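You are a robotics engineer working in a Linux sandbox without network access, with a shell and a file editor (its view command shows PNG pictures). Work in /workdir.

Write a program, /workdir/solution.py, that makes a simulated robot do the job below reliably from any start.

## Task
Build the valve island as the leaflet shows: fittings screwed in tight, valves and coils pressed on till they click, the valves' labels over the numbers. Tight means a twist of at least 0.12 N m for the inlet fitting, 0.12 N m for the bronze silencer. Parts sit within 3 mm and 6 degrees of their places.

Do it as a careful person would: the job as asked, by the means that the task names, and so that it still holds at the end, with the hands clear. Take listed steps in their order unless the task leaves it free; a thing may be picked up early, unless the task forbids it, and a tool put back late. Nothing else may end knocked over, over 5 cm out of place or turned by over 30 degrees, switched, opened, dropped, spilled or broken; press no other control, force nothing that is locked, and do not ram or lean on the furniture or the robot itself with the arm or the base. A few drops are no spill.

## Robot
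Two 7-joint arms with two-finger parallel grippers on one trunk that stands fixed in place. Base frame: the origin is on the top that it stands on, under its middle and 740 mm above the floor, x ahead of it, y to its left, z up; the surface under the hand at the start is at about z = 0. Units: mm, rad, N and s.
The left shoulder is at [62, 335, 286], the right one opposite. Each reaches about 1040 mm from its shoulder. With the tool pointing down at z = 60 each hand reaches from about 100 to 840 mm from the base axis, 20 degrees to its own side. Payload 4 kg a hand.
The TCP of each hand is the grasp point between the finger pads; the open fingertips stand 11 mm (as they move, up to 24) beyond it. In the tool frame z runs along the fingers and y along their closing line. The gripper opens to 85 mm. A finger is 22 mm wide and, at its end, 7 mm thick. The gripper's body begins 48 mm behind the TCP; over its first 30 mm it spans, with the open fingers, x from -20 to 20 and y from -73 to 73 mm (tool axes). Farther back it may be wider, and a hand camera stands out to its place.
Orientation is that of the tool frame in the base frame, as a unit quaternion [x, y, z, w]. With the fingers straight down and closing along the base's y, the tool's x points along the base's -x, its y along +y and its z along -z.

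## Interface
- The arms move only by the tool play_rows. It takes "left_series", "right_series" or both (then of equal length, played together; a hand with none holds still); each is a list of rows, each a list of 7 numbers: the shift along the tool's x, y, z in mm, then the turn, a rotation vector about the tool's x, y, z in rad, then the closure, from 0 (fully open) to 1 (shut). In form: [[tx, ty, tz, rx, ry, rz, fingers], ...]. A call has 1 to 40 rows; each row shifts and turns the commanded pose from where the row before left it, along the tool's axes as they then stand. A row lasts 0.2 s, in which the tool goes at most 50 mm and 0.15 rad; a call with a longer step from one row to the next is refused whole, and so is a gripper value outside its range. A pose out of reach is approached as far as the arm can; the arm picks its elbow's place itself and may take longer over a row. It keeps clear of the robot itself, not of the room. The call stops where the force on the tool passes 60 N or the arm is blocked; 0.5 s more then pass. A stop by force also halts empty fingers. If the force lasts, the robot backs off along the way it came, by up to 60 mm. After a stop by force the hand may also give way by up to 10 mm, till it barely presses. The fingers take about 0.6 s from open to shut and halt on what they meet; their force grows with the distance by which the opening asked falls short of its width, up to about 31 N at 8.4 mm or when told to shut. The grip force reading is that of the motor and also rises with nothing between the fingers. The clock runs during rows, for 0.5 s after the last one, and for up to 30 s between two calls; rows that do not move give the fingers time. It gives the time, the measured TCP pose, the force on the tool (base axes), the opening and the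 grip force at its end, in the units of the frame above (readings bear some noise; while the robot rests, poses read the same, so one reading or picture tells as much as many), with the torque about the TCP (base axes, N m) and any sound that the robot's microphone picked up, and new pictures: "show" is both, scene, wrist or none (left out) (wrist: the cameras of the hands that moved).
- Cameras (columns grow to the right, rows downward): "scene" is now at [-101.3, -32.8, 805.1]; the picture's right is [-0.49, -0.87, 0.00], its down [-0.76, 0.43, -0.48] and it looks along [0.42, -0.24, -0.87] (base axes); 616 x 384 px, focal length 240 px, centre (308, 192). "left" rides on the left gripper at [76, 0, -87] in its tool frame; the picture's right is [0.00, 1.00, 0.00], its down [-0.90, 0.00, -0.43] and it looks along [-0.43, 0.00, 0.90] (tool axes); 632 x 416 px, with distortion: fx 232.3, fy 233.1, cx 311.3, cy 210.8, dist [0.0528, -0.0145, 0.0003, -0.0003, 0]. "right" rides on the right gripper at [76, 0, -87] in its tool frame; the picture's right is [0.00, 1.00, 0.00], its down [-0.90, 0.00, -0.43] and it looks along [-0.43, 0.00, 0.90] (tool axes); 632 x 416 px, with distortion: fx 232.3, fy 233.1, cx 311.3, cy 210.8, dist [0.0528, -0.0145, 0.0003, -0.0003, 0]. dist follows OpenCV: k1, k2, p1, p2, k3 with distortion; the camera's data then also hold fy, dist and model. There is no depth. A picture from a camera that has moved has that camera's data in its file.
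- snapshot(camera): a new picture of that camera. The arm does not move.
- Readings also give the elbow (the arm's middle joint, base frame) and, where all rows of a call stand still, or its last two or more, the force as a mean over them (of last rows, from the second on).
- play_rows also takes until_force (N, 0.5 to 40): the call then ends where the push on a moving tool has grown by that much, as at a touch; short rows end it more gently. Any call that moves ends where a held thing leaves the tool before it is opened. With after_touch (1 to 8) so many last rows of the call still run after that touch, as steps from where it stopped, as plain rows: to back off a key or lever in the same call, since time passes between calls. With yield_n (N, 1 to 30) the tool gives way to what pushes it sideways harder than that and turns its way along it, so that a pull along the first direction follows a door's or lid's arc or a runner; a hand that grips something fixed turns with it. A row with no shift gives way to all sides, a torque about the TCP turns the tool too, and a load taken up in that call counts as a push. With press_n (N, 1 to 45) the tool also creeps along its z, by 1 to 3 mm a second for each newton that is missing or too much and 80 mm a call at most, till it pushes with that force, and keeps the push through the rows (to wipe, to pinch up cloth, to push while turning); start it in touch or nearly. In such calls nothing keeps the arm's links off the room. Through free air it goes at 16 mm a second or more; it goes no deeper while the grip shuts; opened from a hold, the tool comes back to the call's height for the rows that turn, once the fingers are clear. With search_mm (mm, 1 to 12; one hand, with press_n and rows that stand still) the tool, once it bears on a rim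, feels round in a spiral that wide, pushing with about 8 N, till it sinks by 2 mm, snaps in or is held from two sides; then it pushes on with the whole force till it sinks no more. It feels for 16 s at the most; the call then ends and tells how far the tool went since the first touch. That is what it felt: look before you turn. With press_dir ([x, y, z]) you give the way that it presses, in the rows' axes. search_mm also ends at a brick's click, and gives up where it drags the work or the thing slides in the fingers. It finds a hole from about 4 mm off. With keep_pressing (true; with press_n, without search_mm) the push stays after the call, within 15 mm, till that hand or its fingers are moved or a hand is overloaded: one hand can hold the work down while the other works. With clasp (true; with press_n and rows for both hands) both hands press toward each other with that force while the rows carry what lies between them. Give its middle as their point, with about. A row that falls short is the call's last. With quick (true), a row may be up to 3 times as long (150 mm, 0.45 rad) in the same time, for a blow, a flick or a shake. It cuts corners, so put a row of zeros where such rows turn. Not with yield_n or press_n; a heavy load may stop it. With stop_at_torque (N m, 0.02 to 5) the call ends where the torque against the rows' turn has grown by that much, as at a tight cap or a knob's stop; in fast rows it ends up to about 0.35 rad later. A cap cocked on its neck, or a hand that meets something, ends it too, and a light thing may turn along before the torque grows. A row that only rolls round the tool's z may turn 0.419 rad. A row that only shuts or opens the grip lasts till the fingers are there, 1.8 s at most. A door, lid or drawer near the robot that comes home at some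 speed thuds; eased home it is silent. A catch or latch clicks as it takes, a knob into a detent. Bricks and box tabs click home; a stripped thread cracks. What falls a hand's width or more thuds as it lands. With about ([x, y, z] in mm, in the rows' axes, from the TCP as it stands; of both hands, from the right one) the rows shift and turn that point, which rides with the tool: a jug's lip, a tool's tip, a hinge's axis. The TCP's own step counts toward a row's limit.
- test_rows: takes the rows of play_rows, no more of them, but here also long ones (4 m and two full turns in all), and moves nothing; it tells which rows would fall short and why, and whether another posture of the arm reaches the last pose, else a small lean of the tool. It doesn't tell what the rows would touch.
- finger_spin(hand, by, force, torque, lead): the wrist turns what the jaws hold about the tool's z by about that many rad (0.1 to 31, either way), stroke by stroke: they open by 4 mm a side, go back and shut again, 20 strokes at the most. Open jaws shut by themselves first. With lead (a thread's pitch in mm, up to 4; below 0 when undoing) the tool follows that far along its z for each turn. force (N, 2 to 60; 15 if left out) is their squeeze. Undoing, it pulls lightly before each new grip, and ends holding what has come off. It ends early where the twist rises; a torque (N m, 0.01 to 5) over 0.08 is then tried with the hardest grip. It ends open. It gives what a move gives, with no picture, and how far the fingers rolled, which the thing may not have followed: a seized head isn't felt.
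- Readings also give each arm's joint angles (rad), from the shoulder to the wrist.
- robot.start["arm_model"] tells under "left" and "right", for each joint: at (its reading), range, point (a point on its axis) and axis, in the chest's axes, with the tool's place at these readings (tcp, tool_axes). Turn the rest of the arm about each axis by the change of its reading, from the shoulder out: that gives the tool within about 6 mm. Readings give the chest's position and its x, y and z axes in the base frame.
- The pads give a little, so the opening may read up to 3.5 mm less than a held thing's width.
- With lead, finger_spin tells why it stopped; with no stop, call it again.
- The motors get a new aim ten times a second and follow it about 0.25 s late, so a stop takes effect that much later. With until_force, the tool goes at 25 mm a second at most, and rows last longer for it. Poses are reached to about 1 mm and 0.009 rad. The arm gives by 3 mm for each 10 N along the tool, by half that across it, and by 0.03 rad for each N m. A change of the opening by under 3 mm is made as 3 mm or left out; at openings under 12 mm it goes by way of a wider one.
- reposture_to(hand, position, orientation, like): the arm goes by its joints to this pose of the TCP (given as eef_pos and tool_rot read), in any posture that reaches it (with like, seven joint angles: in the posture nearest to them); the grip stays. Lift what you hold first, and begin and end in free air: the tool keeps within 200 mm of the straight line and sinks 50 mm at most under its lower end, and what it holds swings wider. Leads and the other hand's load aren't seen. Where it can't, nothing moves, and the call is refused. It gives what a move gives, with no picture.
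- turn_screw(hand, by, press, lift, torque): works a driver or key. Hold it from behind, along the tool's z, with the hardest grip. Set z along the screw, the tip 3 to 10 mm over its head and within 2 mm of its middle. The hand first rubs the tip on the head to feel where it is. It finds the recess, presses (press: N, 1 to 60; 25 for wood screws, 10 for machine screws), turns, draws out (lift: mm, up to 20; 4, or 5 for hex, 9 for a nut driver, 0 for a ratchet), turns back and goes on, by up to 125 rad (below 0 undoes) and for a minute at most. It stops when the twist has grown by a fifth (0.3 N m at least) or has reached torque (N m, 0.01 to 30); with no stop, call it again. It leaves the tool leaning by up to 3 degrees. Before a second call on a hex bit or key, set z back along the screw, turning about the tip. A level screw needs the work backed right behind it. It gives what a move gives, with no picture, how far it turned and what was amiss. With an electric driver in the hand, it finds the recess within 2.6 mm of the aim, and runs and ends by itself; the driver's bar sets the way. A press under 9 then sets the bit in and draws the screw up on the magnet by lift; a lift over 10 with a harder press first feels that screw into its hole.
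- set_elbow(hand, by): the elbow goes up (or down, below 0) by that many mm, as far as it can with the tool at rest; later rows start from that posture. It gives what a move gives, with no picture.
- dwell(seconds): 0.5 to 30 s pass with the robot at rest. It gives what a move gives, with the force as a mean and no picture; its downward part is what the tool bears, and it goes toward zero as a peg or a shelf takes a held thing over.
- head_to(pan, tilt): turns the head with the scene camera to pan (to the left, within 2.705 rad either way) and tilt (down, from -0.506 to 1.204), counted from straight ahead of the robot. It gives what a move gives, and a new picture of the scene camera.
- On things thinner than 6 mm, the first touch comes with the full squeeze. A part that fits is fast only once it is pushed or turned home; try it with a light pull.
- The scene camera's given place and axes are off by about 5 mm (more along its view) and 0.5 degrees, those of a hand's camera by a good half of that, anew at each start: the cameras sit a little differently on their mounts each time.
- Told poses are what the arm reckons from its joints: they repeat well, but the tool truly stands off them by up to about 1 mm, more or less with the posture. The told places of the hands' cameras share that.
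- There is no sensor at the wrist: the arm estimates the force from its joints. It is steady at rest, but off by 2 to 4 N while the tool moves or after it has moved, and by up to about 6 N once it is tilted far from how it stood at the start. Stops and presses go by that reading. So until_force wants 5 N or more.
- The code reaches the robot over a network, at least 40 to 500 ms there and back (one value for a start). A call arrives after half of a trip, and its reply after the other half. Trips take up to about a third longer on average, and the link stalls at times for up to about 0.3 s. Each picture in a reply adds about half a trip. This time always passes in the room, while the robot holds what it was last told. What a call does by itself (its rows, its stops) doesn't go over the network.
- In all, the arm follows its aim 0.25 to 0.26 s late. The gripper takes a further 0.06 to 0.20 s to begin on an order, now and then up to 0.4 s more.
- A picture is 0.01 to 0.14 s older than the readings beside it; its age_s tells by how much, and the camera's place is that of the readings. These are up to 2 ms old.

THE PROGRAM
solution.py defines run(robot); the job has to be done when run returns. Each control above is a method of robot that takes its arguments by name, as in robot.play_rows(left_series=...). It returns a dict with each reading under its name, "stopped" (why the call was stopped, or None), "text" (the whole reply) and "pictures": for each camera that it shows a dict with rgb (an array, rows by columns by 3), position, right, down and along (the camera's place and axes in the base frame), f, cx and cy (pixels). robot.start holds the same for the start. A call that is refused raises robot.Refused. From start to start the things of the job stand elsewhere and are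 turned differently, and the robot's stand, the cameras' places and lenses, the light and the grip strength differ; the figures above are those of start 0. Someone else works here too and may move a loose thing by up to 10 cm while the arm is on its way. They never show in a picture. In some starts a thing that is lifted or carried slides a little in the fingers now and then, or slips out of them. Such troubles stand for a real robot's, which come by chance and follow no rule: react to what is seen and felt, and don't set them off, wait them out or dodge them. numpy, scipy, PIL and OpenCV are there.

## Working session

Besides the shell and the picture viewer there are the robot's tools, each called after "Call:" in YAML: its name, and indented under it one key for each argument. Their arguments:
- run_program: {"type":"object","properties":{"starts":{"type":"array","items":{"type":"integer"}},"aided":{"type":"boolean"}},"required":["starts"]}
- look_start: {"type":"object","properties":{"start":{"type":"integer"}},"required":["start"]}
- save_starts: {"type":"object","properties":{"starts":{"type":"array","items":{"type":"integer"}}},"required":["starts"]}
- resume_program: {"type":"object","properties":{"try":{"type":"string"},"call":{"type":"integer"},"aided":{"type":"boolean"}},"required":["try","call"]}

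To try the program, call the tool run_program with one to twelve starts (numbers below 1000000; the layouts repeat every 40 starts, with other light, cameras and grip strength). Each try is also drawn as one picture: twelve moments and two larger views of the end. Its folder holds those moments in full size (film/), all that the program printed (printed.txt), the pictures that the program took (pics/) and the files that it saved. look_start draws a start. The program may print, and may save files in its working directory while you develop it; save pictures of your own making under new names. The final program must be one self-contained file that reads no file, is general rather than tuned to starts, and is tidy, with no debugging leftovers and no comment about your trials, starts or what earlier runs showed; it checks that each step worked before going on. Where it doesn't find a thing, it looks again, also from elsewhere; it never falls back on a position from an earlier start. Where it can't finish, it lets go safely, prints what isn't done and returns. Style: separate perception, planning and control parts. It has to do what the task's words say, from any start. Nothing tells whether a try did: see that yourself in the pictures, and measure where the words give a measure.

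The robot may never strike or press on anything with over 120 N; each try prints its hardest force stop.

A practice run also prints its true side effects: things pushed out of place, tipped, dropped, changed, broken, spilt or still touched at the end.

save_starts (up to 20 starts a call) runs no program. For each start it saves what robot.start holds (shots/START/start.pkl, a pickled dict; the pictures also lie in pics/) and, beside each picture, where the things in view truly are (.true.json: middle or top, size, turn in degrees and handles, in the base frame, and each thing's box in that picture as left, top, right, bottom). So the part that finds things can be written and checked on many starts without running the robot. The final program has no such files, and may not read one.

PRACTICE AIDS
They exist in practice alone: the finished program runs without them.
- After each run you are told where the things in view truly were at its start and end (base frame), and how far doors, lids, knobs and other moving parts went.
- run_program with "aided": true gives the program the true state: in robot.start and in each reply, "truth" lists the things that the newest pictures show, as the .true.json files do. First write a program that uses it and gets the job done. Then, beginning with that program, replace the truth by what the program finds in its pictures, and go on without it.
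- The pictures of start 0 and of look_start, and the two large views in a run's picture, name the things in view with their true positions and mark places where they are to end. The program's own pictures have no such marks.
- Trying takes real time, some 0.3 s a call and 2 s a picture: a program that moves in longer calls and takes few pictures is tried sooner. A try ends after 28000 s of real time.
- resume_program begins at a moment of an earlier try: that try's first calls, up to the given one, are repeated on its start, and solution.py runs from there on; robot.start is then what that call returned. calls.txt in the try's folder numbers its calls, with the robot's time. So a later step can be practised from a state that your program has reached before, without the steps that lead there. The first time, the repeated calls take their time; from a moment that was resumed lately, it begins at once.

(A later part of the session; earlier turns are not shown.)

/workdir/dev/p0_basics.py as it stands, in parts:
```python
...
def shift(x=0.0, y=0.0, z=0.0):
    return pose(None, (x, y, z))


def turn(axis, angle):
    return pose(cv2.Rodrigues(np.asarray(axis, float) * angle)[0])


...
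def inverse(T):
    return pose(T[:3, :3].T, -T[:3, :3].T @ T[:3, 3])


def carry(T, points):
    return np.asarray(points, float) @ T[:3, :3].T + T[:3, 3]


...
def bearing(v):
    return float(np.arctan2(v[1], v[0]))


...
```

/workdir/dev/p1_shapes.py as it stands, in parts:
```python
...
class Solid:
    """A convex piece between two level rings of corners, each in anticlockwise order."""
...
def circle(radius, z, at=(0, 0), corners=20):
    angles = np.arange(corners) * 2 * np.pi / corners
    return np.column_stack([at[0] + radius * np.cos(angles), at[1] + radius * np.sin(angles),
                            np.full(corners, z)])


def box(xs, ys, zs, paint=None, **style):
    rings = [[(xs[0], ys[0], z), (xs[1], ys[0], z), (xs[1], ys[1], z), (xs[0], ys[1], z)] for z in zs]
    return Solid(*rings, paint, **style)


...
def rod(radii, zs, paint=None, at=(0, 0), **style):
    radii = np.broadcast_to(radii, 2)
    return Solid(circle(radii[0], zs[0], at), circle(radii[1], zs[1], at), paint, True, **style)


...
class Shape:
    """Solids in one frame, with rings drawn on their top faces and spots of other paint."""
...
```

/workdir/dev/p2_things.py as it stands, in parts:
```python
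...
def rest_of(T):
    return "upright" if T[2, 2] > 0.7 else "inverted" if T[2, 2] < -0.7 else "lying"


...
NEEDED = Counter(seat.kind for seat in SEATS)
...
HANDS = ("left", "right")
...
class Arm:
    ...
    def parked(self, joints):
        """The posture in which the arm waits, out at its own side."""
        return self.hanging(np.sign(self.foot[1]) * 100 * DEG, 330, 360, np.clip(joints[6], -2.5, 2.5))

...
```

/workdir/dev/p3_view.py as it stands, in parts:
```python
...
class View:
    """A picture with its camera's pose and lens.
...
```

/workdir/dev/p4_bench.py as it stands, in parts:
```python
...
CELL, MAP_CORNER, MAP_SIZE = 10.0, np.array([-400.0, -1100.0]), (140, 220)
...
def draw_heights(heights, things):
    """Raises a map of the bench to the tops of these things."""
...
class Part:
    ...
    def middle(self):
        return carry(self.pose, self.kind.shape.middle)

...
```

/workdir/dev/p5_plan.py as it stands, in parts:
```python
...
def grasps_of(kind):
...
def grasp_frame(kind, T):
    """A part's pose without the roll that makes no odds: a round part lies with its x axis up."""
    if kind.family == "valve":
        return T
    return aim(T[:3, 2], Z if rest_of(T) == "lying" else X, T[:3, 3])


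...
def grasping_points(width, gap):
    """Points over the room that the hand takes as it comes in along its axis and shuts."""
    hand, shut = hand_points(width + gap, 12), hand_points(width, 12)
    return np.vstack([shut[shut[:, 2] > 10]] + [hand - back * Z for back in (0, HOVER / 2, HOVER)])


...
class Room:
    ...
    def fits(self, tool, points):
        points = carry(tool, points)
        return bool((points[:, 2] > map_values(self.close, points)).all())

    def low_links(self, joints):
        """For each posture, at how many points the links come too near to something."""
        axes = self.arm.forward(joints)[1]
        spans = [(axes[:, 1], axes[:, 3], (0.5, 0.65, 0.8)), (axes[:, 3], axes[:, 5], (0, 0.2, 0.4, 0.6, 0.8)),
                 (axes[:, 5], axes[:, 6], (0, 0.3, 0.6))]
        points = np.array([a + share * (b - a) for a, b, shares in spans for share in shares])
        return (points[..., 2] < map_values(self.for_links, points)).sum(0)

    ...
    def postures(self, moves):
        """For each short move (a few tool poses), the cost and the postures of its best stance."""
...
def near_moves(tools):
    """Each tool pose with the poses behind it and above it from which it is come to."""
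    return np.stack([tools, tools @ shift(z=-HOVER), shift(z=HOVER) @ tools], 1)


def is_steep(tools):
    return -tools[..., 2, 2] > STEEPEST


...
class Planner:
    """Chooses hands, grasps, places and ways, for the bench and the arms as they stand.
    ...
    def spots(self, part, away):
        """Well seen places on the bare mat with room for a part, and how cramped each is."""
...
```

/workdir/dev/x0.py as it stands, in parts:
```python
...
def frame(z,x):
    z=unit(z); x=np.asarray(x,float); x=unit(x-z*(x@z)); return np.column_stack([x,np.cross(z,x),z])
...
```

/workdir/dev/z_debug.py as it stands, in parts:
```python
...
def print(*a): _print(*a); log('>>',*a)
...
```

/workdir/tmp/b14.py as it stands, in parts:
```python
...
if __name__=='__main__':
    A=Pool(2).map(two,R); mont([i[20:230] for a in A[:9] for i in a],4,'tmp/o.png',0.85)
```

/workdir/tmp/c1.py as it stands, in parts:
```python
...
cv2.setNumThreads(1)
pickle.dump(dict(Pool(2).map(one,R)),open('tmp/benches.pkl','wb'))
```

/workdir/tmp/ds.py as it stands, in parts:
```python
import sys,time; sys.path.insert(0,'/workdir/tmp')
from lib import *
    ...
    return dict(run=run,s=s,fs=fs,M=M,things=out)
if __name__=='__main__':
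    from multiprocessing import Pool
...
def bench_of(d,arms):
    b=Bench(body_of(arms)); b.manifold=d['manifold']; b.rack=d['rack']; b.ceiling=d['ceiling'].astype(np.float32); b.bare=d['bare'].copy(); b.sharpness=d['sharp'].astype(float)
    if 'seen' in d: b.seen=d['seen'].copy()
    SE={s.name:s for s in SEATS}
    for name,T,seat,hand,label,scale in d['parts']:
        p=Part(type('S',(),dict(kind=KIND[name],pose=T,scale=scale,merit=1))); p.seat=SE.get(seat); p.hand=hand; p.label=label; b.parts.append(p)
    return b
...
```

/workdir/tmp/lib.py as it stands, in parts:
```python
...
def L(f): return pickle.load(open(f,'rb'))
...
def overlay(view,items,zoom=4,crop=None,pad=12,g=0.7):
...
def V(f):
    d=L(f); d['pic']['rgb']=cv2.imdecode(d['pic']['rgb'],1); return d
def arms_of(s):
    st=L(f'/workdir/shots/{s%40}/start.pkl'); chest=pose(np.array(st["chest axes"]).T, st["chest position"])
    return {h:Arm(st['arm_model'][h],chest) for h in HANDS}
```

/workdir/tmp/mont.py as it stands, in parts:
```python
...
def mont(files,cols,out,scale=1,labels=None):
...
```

```bash
cd /workdir && cat > tmp/c3.py <<'E'
import sys; sys.path.insert(0,'/workdir/tmp')
from ds import *
B=L('tmp/benches.pkl')
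def diag(s,xy,keep=None):
    arms=arms_of(s); b=bench_of(B[s],arms); J={h:a.parked(np.zeros(7)) for h,a in arms.items()}
    part=min(b.parts,key=lambda p: np.linalg.norm(p.middle[:2]-xy))
    order=[k for k in NEEDED]; b.parts=[p for p in b.parts if order.index(p.kind)>order.index(part.kind) or p is part]
    P=Planner(arms,b,J,'right'); frame=grasp_frame(part.kind,part.pose)
    gs=[g for g in grasps_of(part.kind) if is_steep(frame@g.tool)]; o=''
    for h in HANDS:
        room=P.room(h,part); tools=frame@np.array([g.tool for g in gs]); c,q=room.postures(near_moves(tools))
        o+=' '+h[0]+':'+''.join('k' if not np.isfinite(c[k]) else 'h' if not room.fits(tools[k],grasping_points(g.width,16)) else 'l' if room.low_links(q[k]).any() else '+' for k,g in enumerate(gs))
    print(s,part.kind.name,part.middle.round(),rest_of(part.pose),o,'spots',len(P.spots(part,0)))
    H=draw_heights(P.room('right',None).close.astype(np.float32),[]); c=((part.middle[:2]-MAP_CORNER)/2).astype(int)
    im=cv2.applyColorMap(np.uint8(255*np.sqrt(np.clip(H/300,0,1))),cv2.COLORMAP_TURBO); im=cv2.copyMakeBorder(im,100,100,100,100,0); cv2.circle(im,(int(c[1])+100,int(c[0])+100),3,(255,255,255),-1)
    im=im[c[0]:c[0]+200,c[1]:c[1]+200][::-1,::-1].copy(); cv2.putText(im,'%d %s'%(s,part.kind.name),(2,12),0,0.4,(255,255,255)); return im
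if __name__=='__main__':
    cases=[(41,271,-165),(41,168,385),(41,156,160),(41,272,-19),(44,-34,88),(44,273,97),(44,556,-99),(45,333,22),(45,374,294),(40,336,-367),(40,166,-275),(40,281,12),(40,110,-155),(40,335,-725),(40,64,-414),(53,128,-428),(53,398,288),(53,346,-10),(54,243,314),(54,274,-164),(55,575,-219),(66,66,-235),(66,392,318),(66,332,150),(47,199,-596),(47,346,-373),(47,273,-110),(47,421,-258),(47,206,47),(47,95,-241),(47,73,-99),(47,15,-805),(47,353,-584)]
    mont([diag(s,(x,y)) for s,x,y in cases],7,'tmp/o.png',1.0)
E
export OMP_NUM_THREADS=1; python3 tmp/c3.py | cut -c1-170
```

```text
41 silencer [ 271. -165.   11.] lying  l:hhhhhhhhhhhhkk r:hhhhhhhhhhkkkk spots 20
41 white valve [168. 385.  10.] lying  l:kkkkkkkkkkkkkkkk r:kkkhhhhhhhhhhkhh spots 20
41 blue valve [156. 160.  23.] upright  l:kkkkkkkkkkkkkkkkkkkkkkkkkhlkhhhhkhhhhhhllhlkhhhhllllhl r:hhhhhhllllllllhlhllllllllhlhhhhhhhhhhhhllhlhhhhhllllhl spots 20
41 coil [272. -19.  11.] upright  l:hhhhhhhhhhhhhhhhhhhhhhhkkhhhkkhhhhhhhhhhhhhhhhhhhhhhhhhhhhhhhhhhhhhh r:hhhhhhhhhhhhhhhhhhhhhhhhhhhhhhhhhhhhhhkkhhhkkhhhkkhhhhhhhhhhhhh
44 inlet fitting [-34.  88.  12.] lying  l:hhhhhhhhhhhhhhkkhhhh r:hhhhhhhhhhhhhhhhhhhh spots 20
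44 silencer [273.  97.  11.] lying  l:kkkkkkkkhhhhhh r:kkkkkkhhhhhhkk spots 20
44 coil [556. -99.  11.] upright  l:hkkkkhhhkkhhhhhhhhhhhhhhhhhhhhhhhhhhhhhhhhhhhhkkkkhkkkkhkkkkkkkkkkkk r:hhhkkhhhkkhhhhhhhhhhhhhhhhhhhhhhhhhhhhhhhhhhhhhhhhhhhhhhhhhhkkk
45 silencer [333.  22.  11.] lying  l:hhhhhhhhhhhhhh r:kkkkkkhhhhhhkk spots 20
45 red valve [374. 294.  10.] lying  l:+++kkhhhhhhlhkkhhhhhhlh+++ r:+++kkkkhhhhlhkkkkkkkkkk+kk spots 19
40 silencer [ 336. -367.   11.] lying  l:kkkkkkkkkkhhhh r:hhhhhhhhhhkkkk spots 20
40 blue valve [ 166. -275.   10.] lying  l:+hhhhhhhhhhhhhhhhhhhhhhhkk r:kkkkkkkkkkkkkkkkkkkkkkkkkk spots 20
40 green valve [281.  12.  10.] lying  l:+++kkkk+++++++h+ r:+kkhhlh+++++++h+ spots 20
40 orange valve [ 110. -155.   10.] lying  l:kkkk+h+h++kkkkkk+h++llllhh r:hhhh+hkkkkhhhhkkkkkkk++kkk spots 20
40 coil [ 315. -587.   11.] upright  l:kkkkkkkkkkkkkkkkkkkkkkkkkkkkkkkkkkkkkkkkkkkkkkkkkkkkkkkkkkkkkkkkkkkk r:+++hl++++++++++++++++++kk+++kk++++++++++++++++++++++++++++++
40 coil [  64. -414.   11.] upright  l:kkkkkkhhhhkhhhhkhhhhkhhhhkhhhhkkkkkkkkkkkkkkkkkkkkkkkkkkkkkkkkkkkkkk r:kkkkkkkkkkkkkkkkkkkkkkkkkkkkkkkkkkkkkkkkkkkkkkkkkkkkkkkkkkkk
53 silencer [ 128. -428.   11.] lying  l:hhhhhhhhkkkkkk r:kkkkkkkkkkkkhl spots 20
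53 blue valve [398. 288.  10.] lying  l:+kkhhhhhhhhhhhhhhhhhhhh+++ r:+++hhhhhhhhhhhhhhhhhhhh+kk spots 16
53 yellow valve [346. -10.  10.] lying  l:+hlkkkkkkkk+++hh r:+hlhhhhhh+h+++hh spots 16
54 red valve [243. 314.  10.] lying  l:k++hhhhkkkkkkhhkkkkkkkkkkk r:+kkkkkkkkkkkkkkkkkkkkkk+hl spots 13
54 coil [ 274. -164.   11.] upright  l:hhhhhhhhhhhhhhhhhhhhhhhhhhhhhhhhhhhhhhhhhhhhhhhhkkhhhkkhhhhhhhhhkkkk r:hhhhhhhhhhhhhhhhhhhhhhhhhhkkkkhkkkkhkkkkhkkkkhkkkkhhhhhhhhhh
55 silencer [ 575. -219.   11.] lying  l:kkkkkkkkkkhhhh r:kkkkkkhhhhhhhh spots 20
66 silencer [  66. -235.   11.] lying  l:hhhhhhhhhhhhkk r:lhlhhhkkkkkkkk spots 20
66 red valve [392. 318.  10.] lying  l:+++kkhhhhhhhhkkhhhhhhhh+++ r:k++kkkkhhhhhhkkkkkkkkkkkkk spots 18
66 white valve [332. 150.  10.] lying  l:hhhkkkkkkkkkkhhh r:hhhhhhhhhhhhhhhh spots 18
47 silencer [ 199. -596.   11.] lying  l:kkkkkkkkkkkkhh r:hhhhhhhhhhkkkk spots 20
47 red valve [ 346. -373.   10.] lying  l:kkkkkkkkkkkkkkkkkkkkkkkkhh r:hhhkkhhhhhhlhkkhhhhhhhhhhh spots 19
47 white valve [ 273. -110.   10.] lying  l:++lkkkkkkll+++hl r:+kkhhlhlhll+++hl spots 19
47 blue valve [ 421. -258.   10.] lying  l:hhhhhhhhhhhhhhhhhhhh+++hkk r:kkhhhhhhhhkkhhhhhhhh+++hhh spots 19
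47 yellow valve [206.  47.  10.] lying  l:+hhhhhhhhhhhh+kk r:+hhkkkkhhhhhh+ll spots 19
47 green valve [  95. -241.   10.] lying  l:hhhkkkkkkkkkkhhh r:kkkkkkkkkkkkkkkk spots 19
47 orange valve [ 73. -99.  10.] lying  l:l++kkkkkkkkkkkkkkkkkkhhlll r:k++hhhhhhhhhhhhhhhhhhhhkkk spots 19
47 coil [  87. -672.   11.] upright  l:kkkkkkkkkkkkkkkkkkkkkkkkkkkkkkkkkkkkkkkkkkkkkkkkkkkkkkkkkkkkkkkkkkkk r:+++++++++++++kk+kkkk+++kk+++++++++++++++++++++++++++++++++++
47 coil [ 353. -584.   11.] upright  l:kkkkkkkkkkkkkkkkkkkkkkkkkkkkkkkkkkkkkkkkkkkkkkkkkkkkkkkkkkkkkkkkkkkk r:+++hl+++hl++++++++hh+++kk+++kk++++++++hh+++hh+++++++++++++++
```

View /workdir/tmp/o.png

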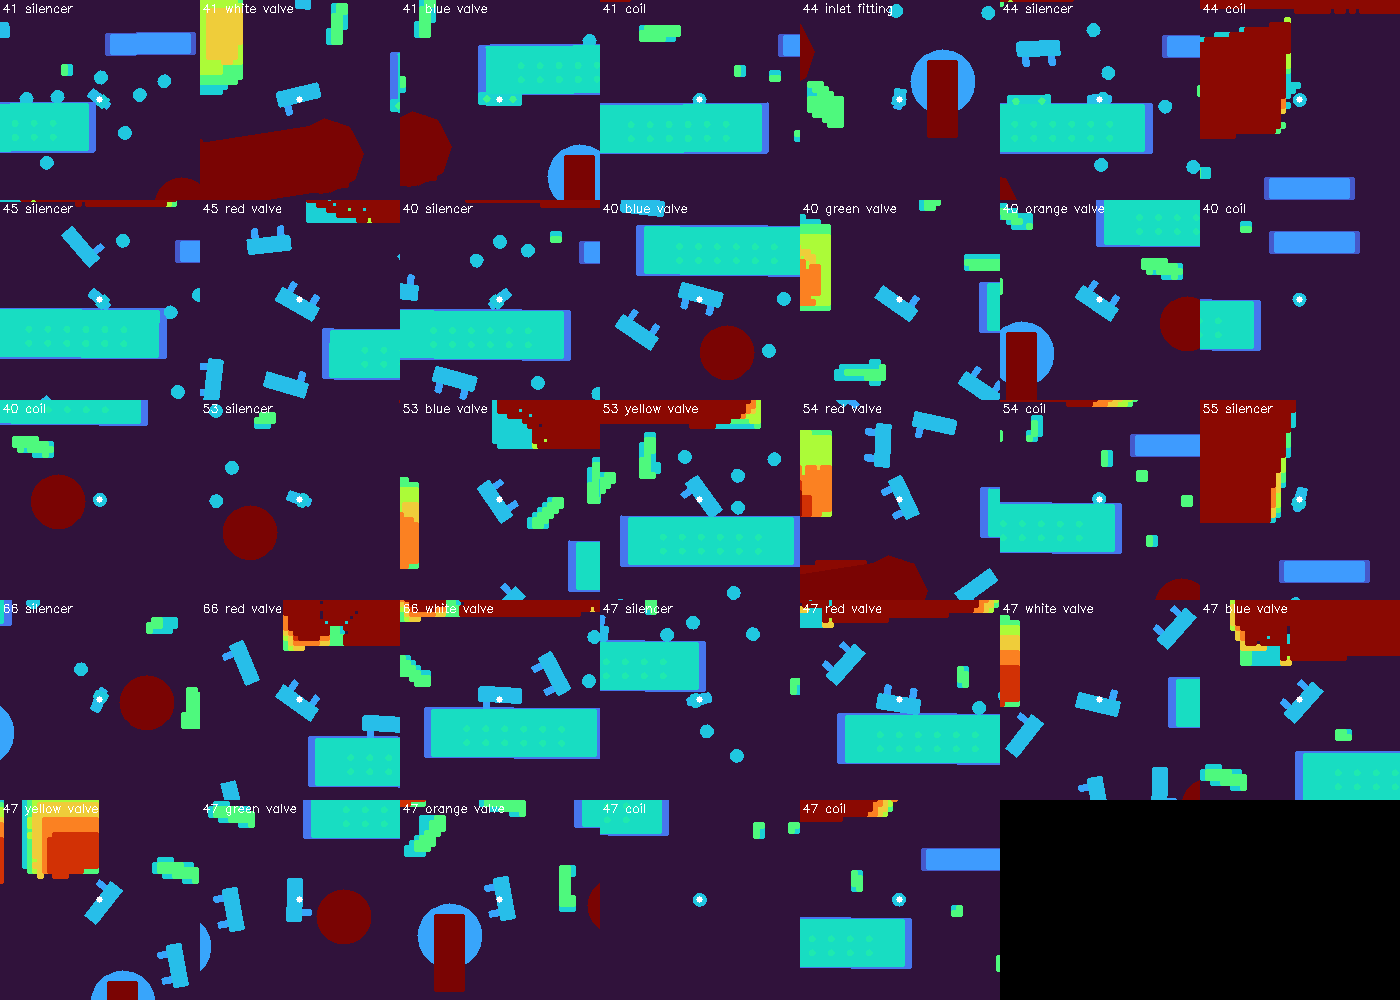

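```bash
cd /workdir && cat > tmp/c4.py <<'E'
import sys; sys.path.insert(0,'/workdir/tmp')
from ds import *
R=L('tmp/ds.pkl'); out=[]
a=arms_of(0); print(a['left'].lengths,a['left'].shoulder,a['right'].shoulder)
M2=Shape([box((-110, 40), (-28, 28), (0, 300)), rod(62, (0, 14))]); C2=Shape([rod(52,(0,335))])
for r in R:
    for f in r['fs']:
        d=L(f); e=d['camera'][:3,3]
        v=None
        loc=carry(inverse(d['camera']),(0,0,80)); 
        if loc[2]>0 and np.abs(loc[:2]/loc[2]).max()<0.8: out.append((np.linalg.norm(loc),abs(bearing(e)),f,r['s']))
out.sort(); print(len(out)); ims=[]
side=[o for o in out if o[1]>0.9][:4]+[o for o in out if o[1]<0.5][:2]
for _,_,f,s in side:
    d=V(f); arms=arms_of(s); v=View(d['pic'],d['camera']); print(f,v.eye)
    ims.append(overlay(v,[(M2,np.eye(4))]+[(C2,shift(*x.foot)) for x in arms.values()],zoom=1.001,crop=(0,0,632,416),g=0.55))
mont(ims,2,'tmp/o.png',1.0)
E
export OMP_NUM_THREADS=1; python3 tmp/c4.py
```

```text
[420.8  314.36 309.5 ] [ 60.1 329.9 285.7] [  60.1 -330.1  285.7]
24
runs/017_start44/v0022.pkl [ 91.87 159.13 129.23]
runs/017_start66/v0011.pkl [ 91.06 126.68 304.09]
runs/017_start44/v0010.pkl [ 74.13 202.94 300.5 ]
runs/017_start47/v0034.pkl [ 166.14 -231.51  299.27]
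runs/017_start54/v0027.pkl [189.13 -95.88 132.8 ]
runs/017_start47/v0046.pkl [180.6  -97.88 161.44]
```

View /workdir/tmp/o.png

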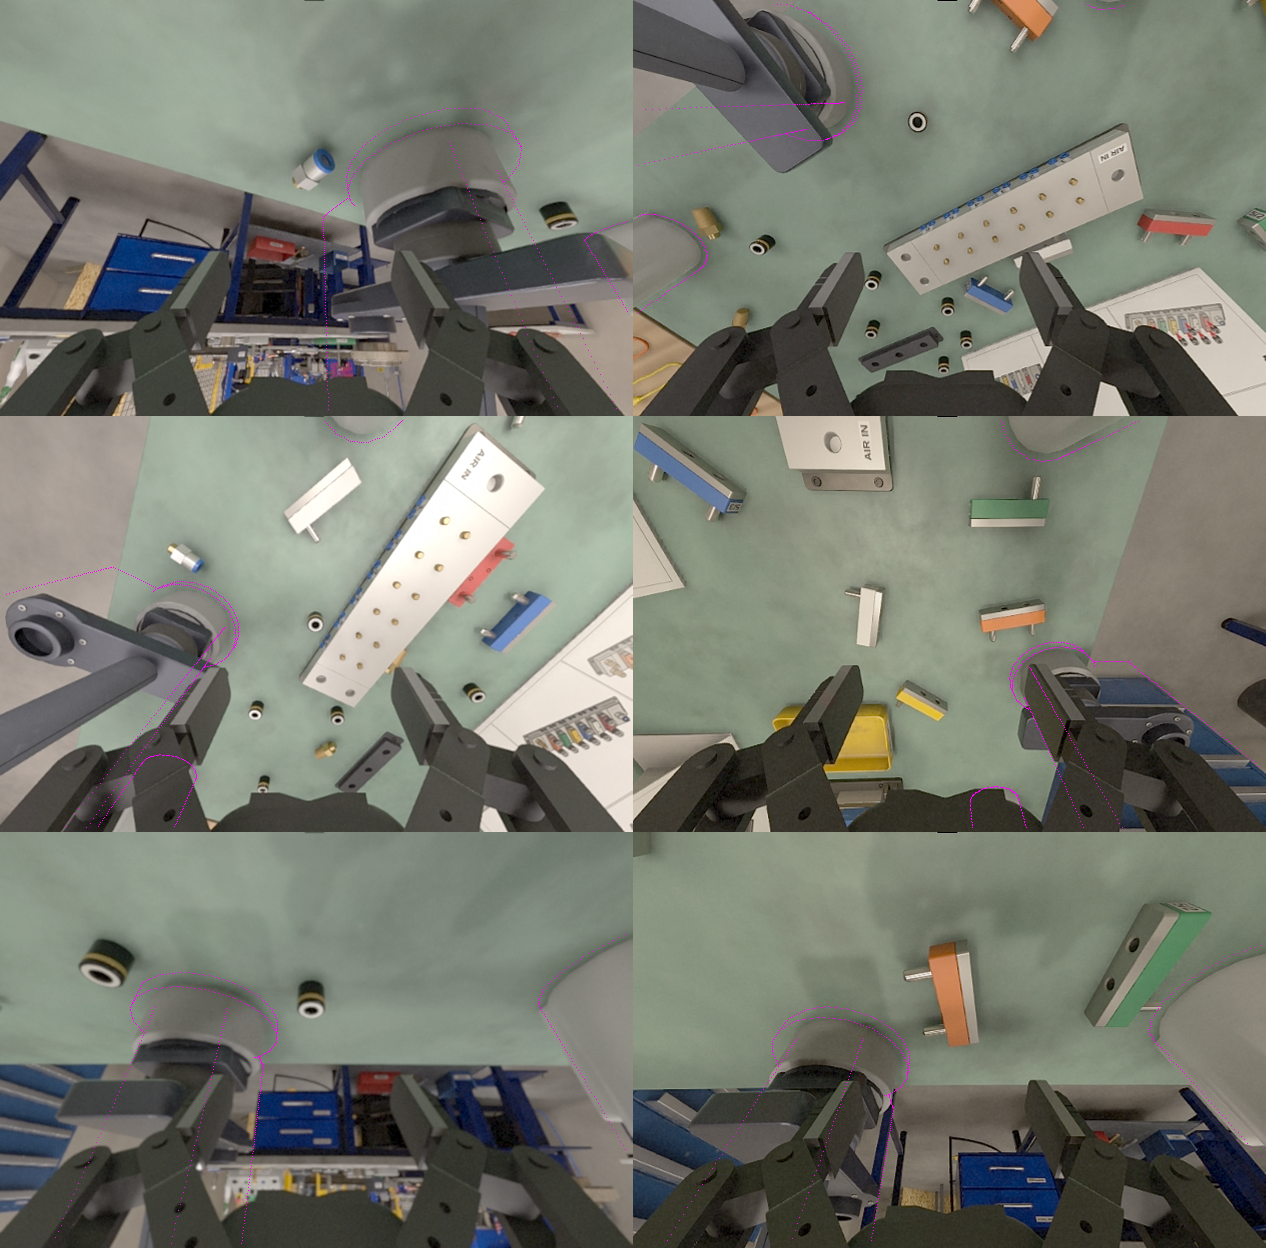

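```bash
cd /workdir && cat > tmp/c5.py <<'E'
import sys; sys.path.insert(0,'/workdir/tmp')
from ds import *
fs=['runs/017_start44/v0022.pkl','runs/017_start66/v0011.pkl','runs/017_start44/v0010.pkl','runs/017_start47/v0034.pkl','runs/017_start54/v0027.pkl','runs/017_start47/v0046.pkl']
M2=Shape([rod(55,(0,45)),box((-135,75),(-28,28),(88,100)),box((-60,-20),(-15,15),(100,400))])
ims=[]
for f in fs:
    s=int(f.split('start')[1][:2]); st=L(f'/workdir/shots/{s%40}/start.pkl'); pan=st['head pan, tilt'][0]
    d=V(f); v=View(d['pic'],d['camera']); print(f,pan,v.eye,st['pictures']['scene']['position'])
    ims.append(overlay(v,[(M2,turn(Z,pan))],zoom=1.001,crop=(0,0,632,416),g=0.45))
mont(ims,2,'tmp/o.png',1.0)
E
export OMP_NUM_THREADS=1; python3 tmp/c5.py
```

```text
runs/017_start44/v0022.pkl 0.318 [ 91.87 159.13 129.23] [-97.9  20.5 803.4]
runs/017_start66/v0011.pkl -0.099 [ 91.06 126.68 304.09] [-96.4  -6.3 802.1]
runs/017_start44/v0010.pkl 0.318 [ 74.13 202.94 300.5 ] [-97.9  20.5 803.4]
runs/017_start47/v0034.pkl -0.819 [ 166.14 -231.51  299.27] [-114.4  -48.8  804.6]
runs/017_start54/v0027.pkl -0.066 [189.13 -95.88 132.8 ] [-98.9  -4.1 799.7]
runs/017_start47/v0046.pkl -0.819 [180.6  -97.88 161.44] [-114.4  -48.8  804.6]
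```

View /workdir/tmp/o.png

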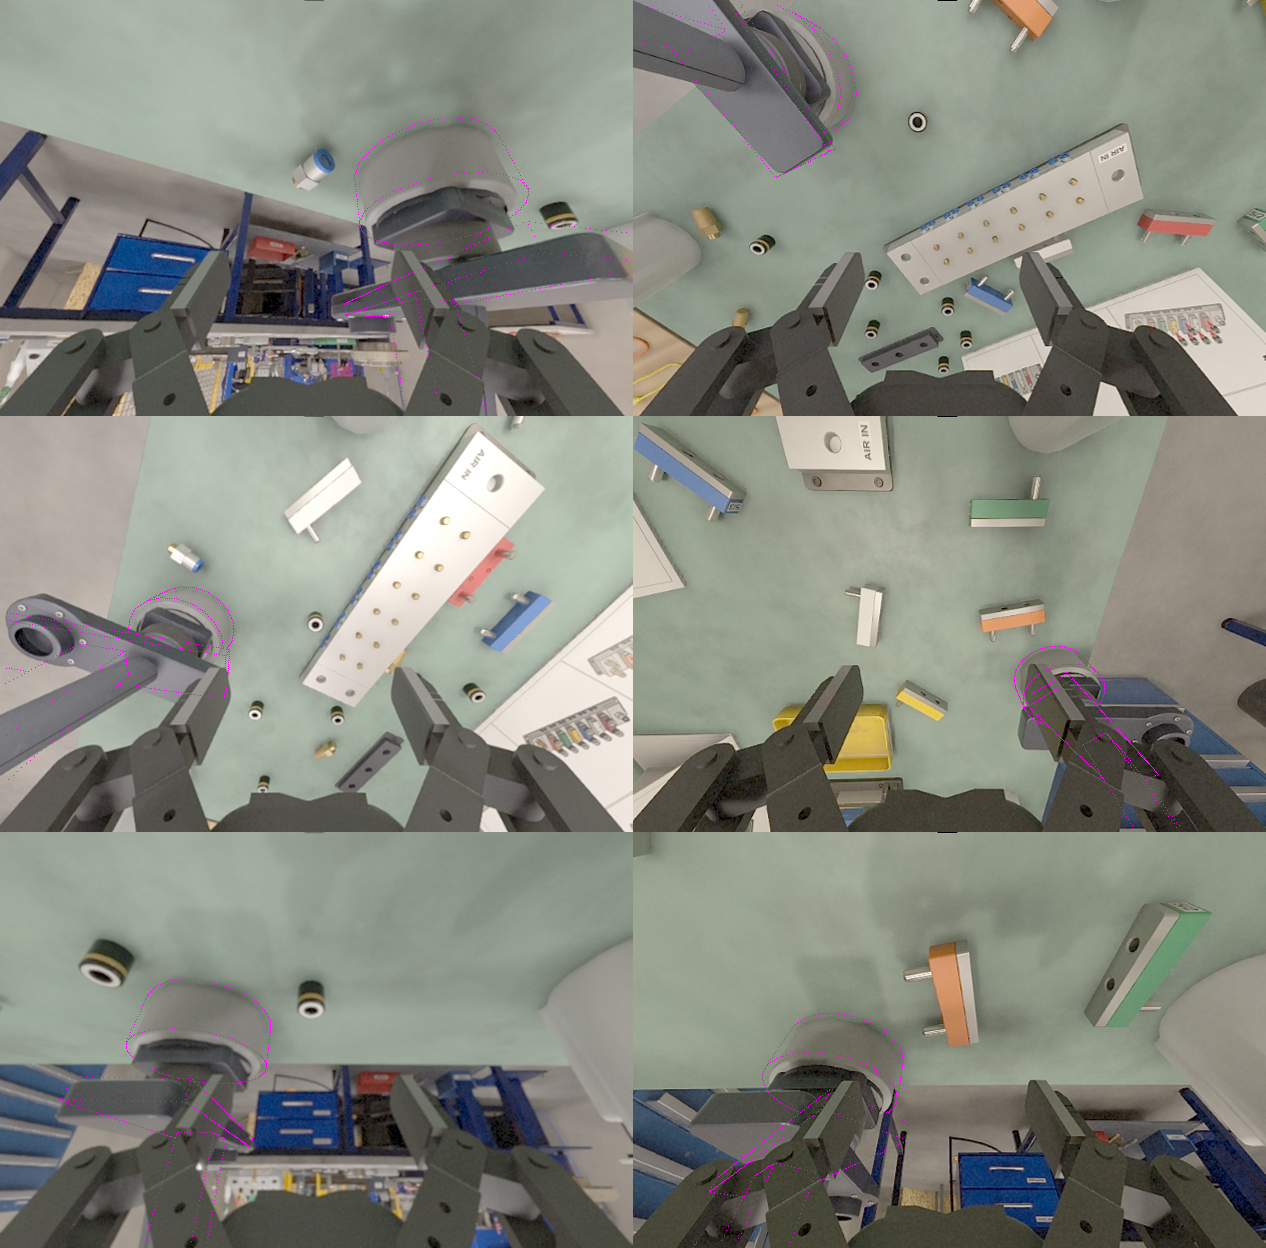

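```bash
cd /workdir && cat > tmp/c5.py <<'E'
import sys; sys.path.insert(0,'/workdir/tmp')
from ds import *
fs=['runs/017_start44/v0022.pkl','runs/017_start66/v0011.pkl','runs/017_start44/v0010.pkl','runs/017_start47/v0034.pkl','runs/017_start54/v0027.pkl','runs/017_start47/v0046.pkl']
def rect(xs,ys,z): return [(xs[0], ys[0], z), (xs[1], ys[0], z), (xs[1], ys[1], z), (xs[0], ys[1], z)]
M2=Shape([rod(52,(0,45)),rod(46,(45,62)),box((-135,73),(-27,27),(92,106)),Solid(rect((-35,10),(-13,13),106),rect((-105,-60),(-13,13),500),None)],spacing=1.5)
C2=Shape([rod(47,(0,335))])
ims=[]
for f in fs:
    s=int(f.split('start')[1][:2]); arms=arms_of(s)
    d=V(f); v=View(d['pic'],d['camera'])
    ims.append(overlay(v,[(M2,np.eye(4))]+[(C2,shift(*x.foot)) for x in arms.values()],zoom=1.001,crop=(0,0,632,416),g=0.45))
mont(ims,2,'tmp/o.png',1.0)
E
export OMP_NUM_THREADS=1; python3 tmp/c5.py
```

```text
(no output)
```

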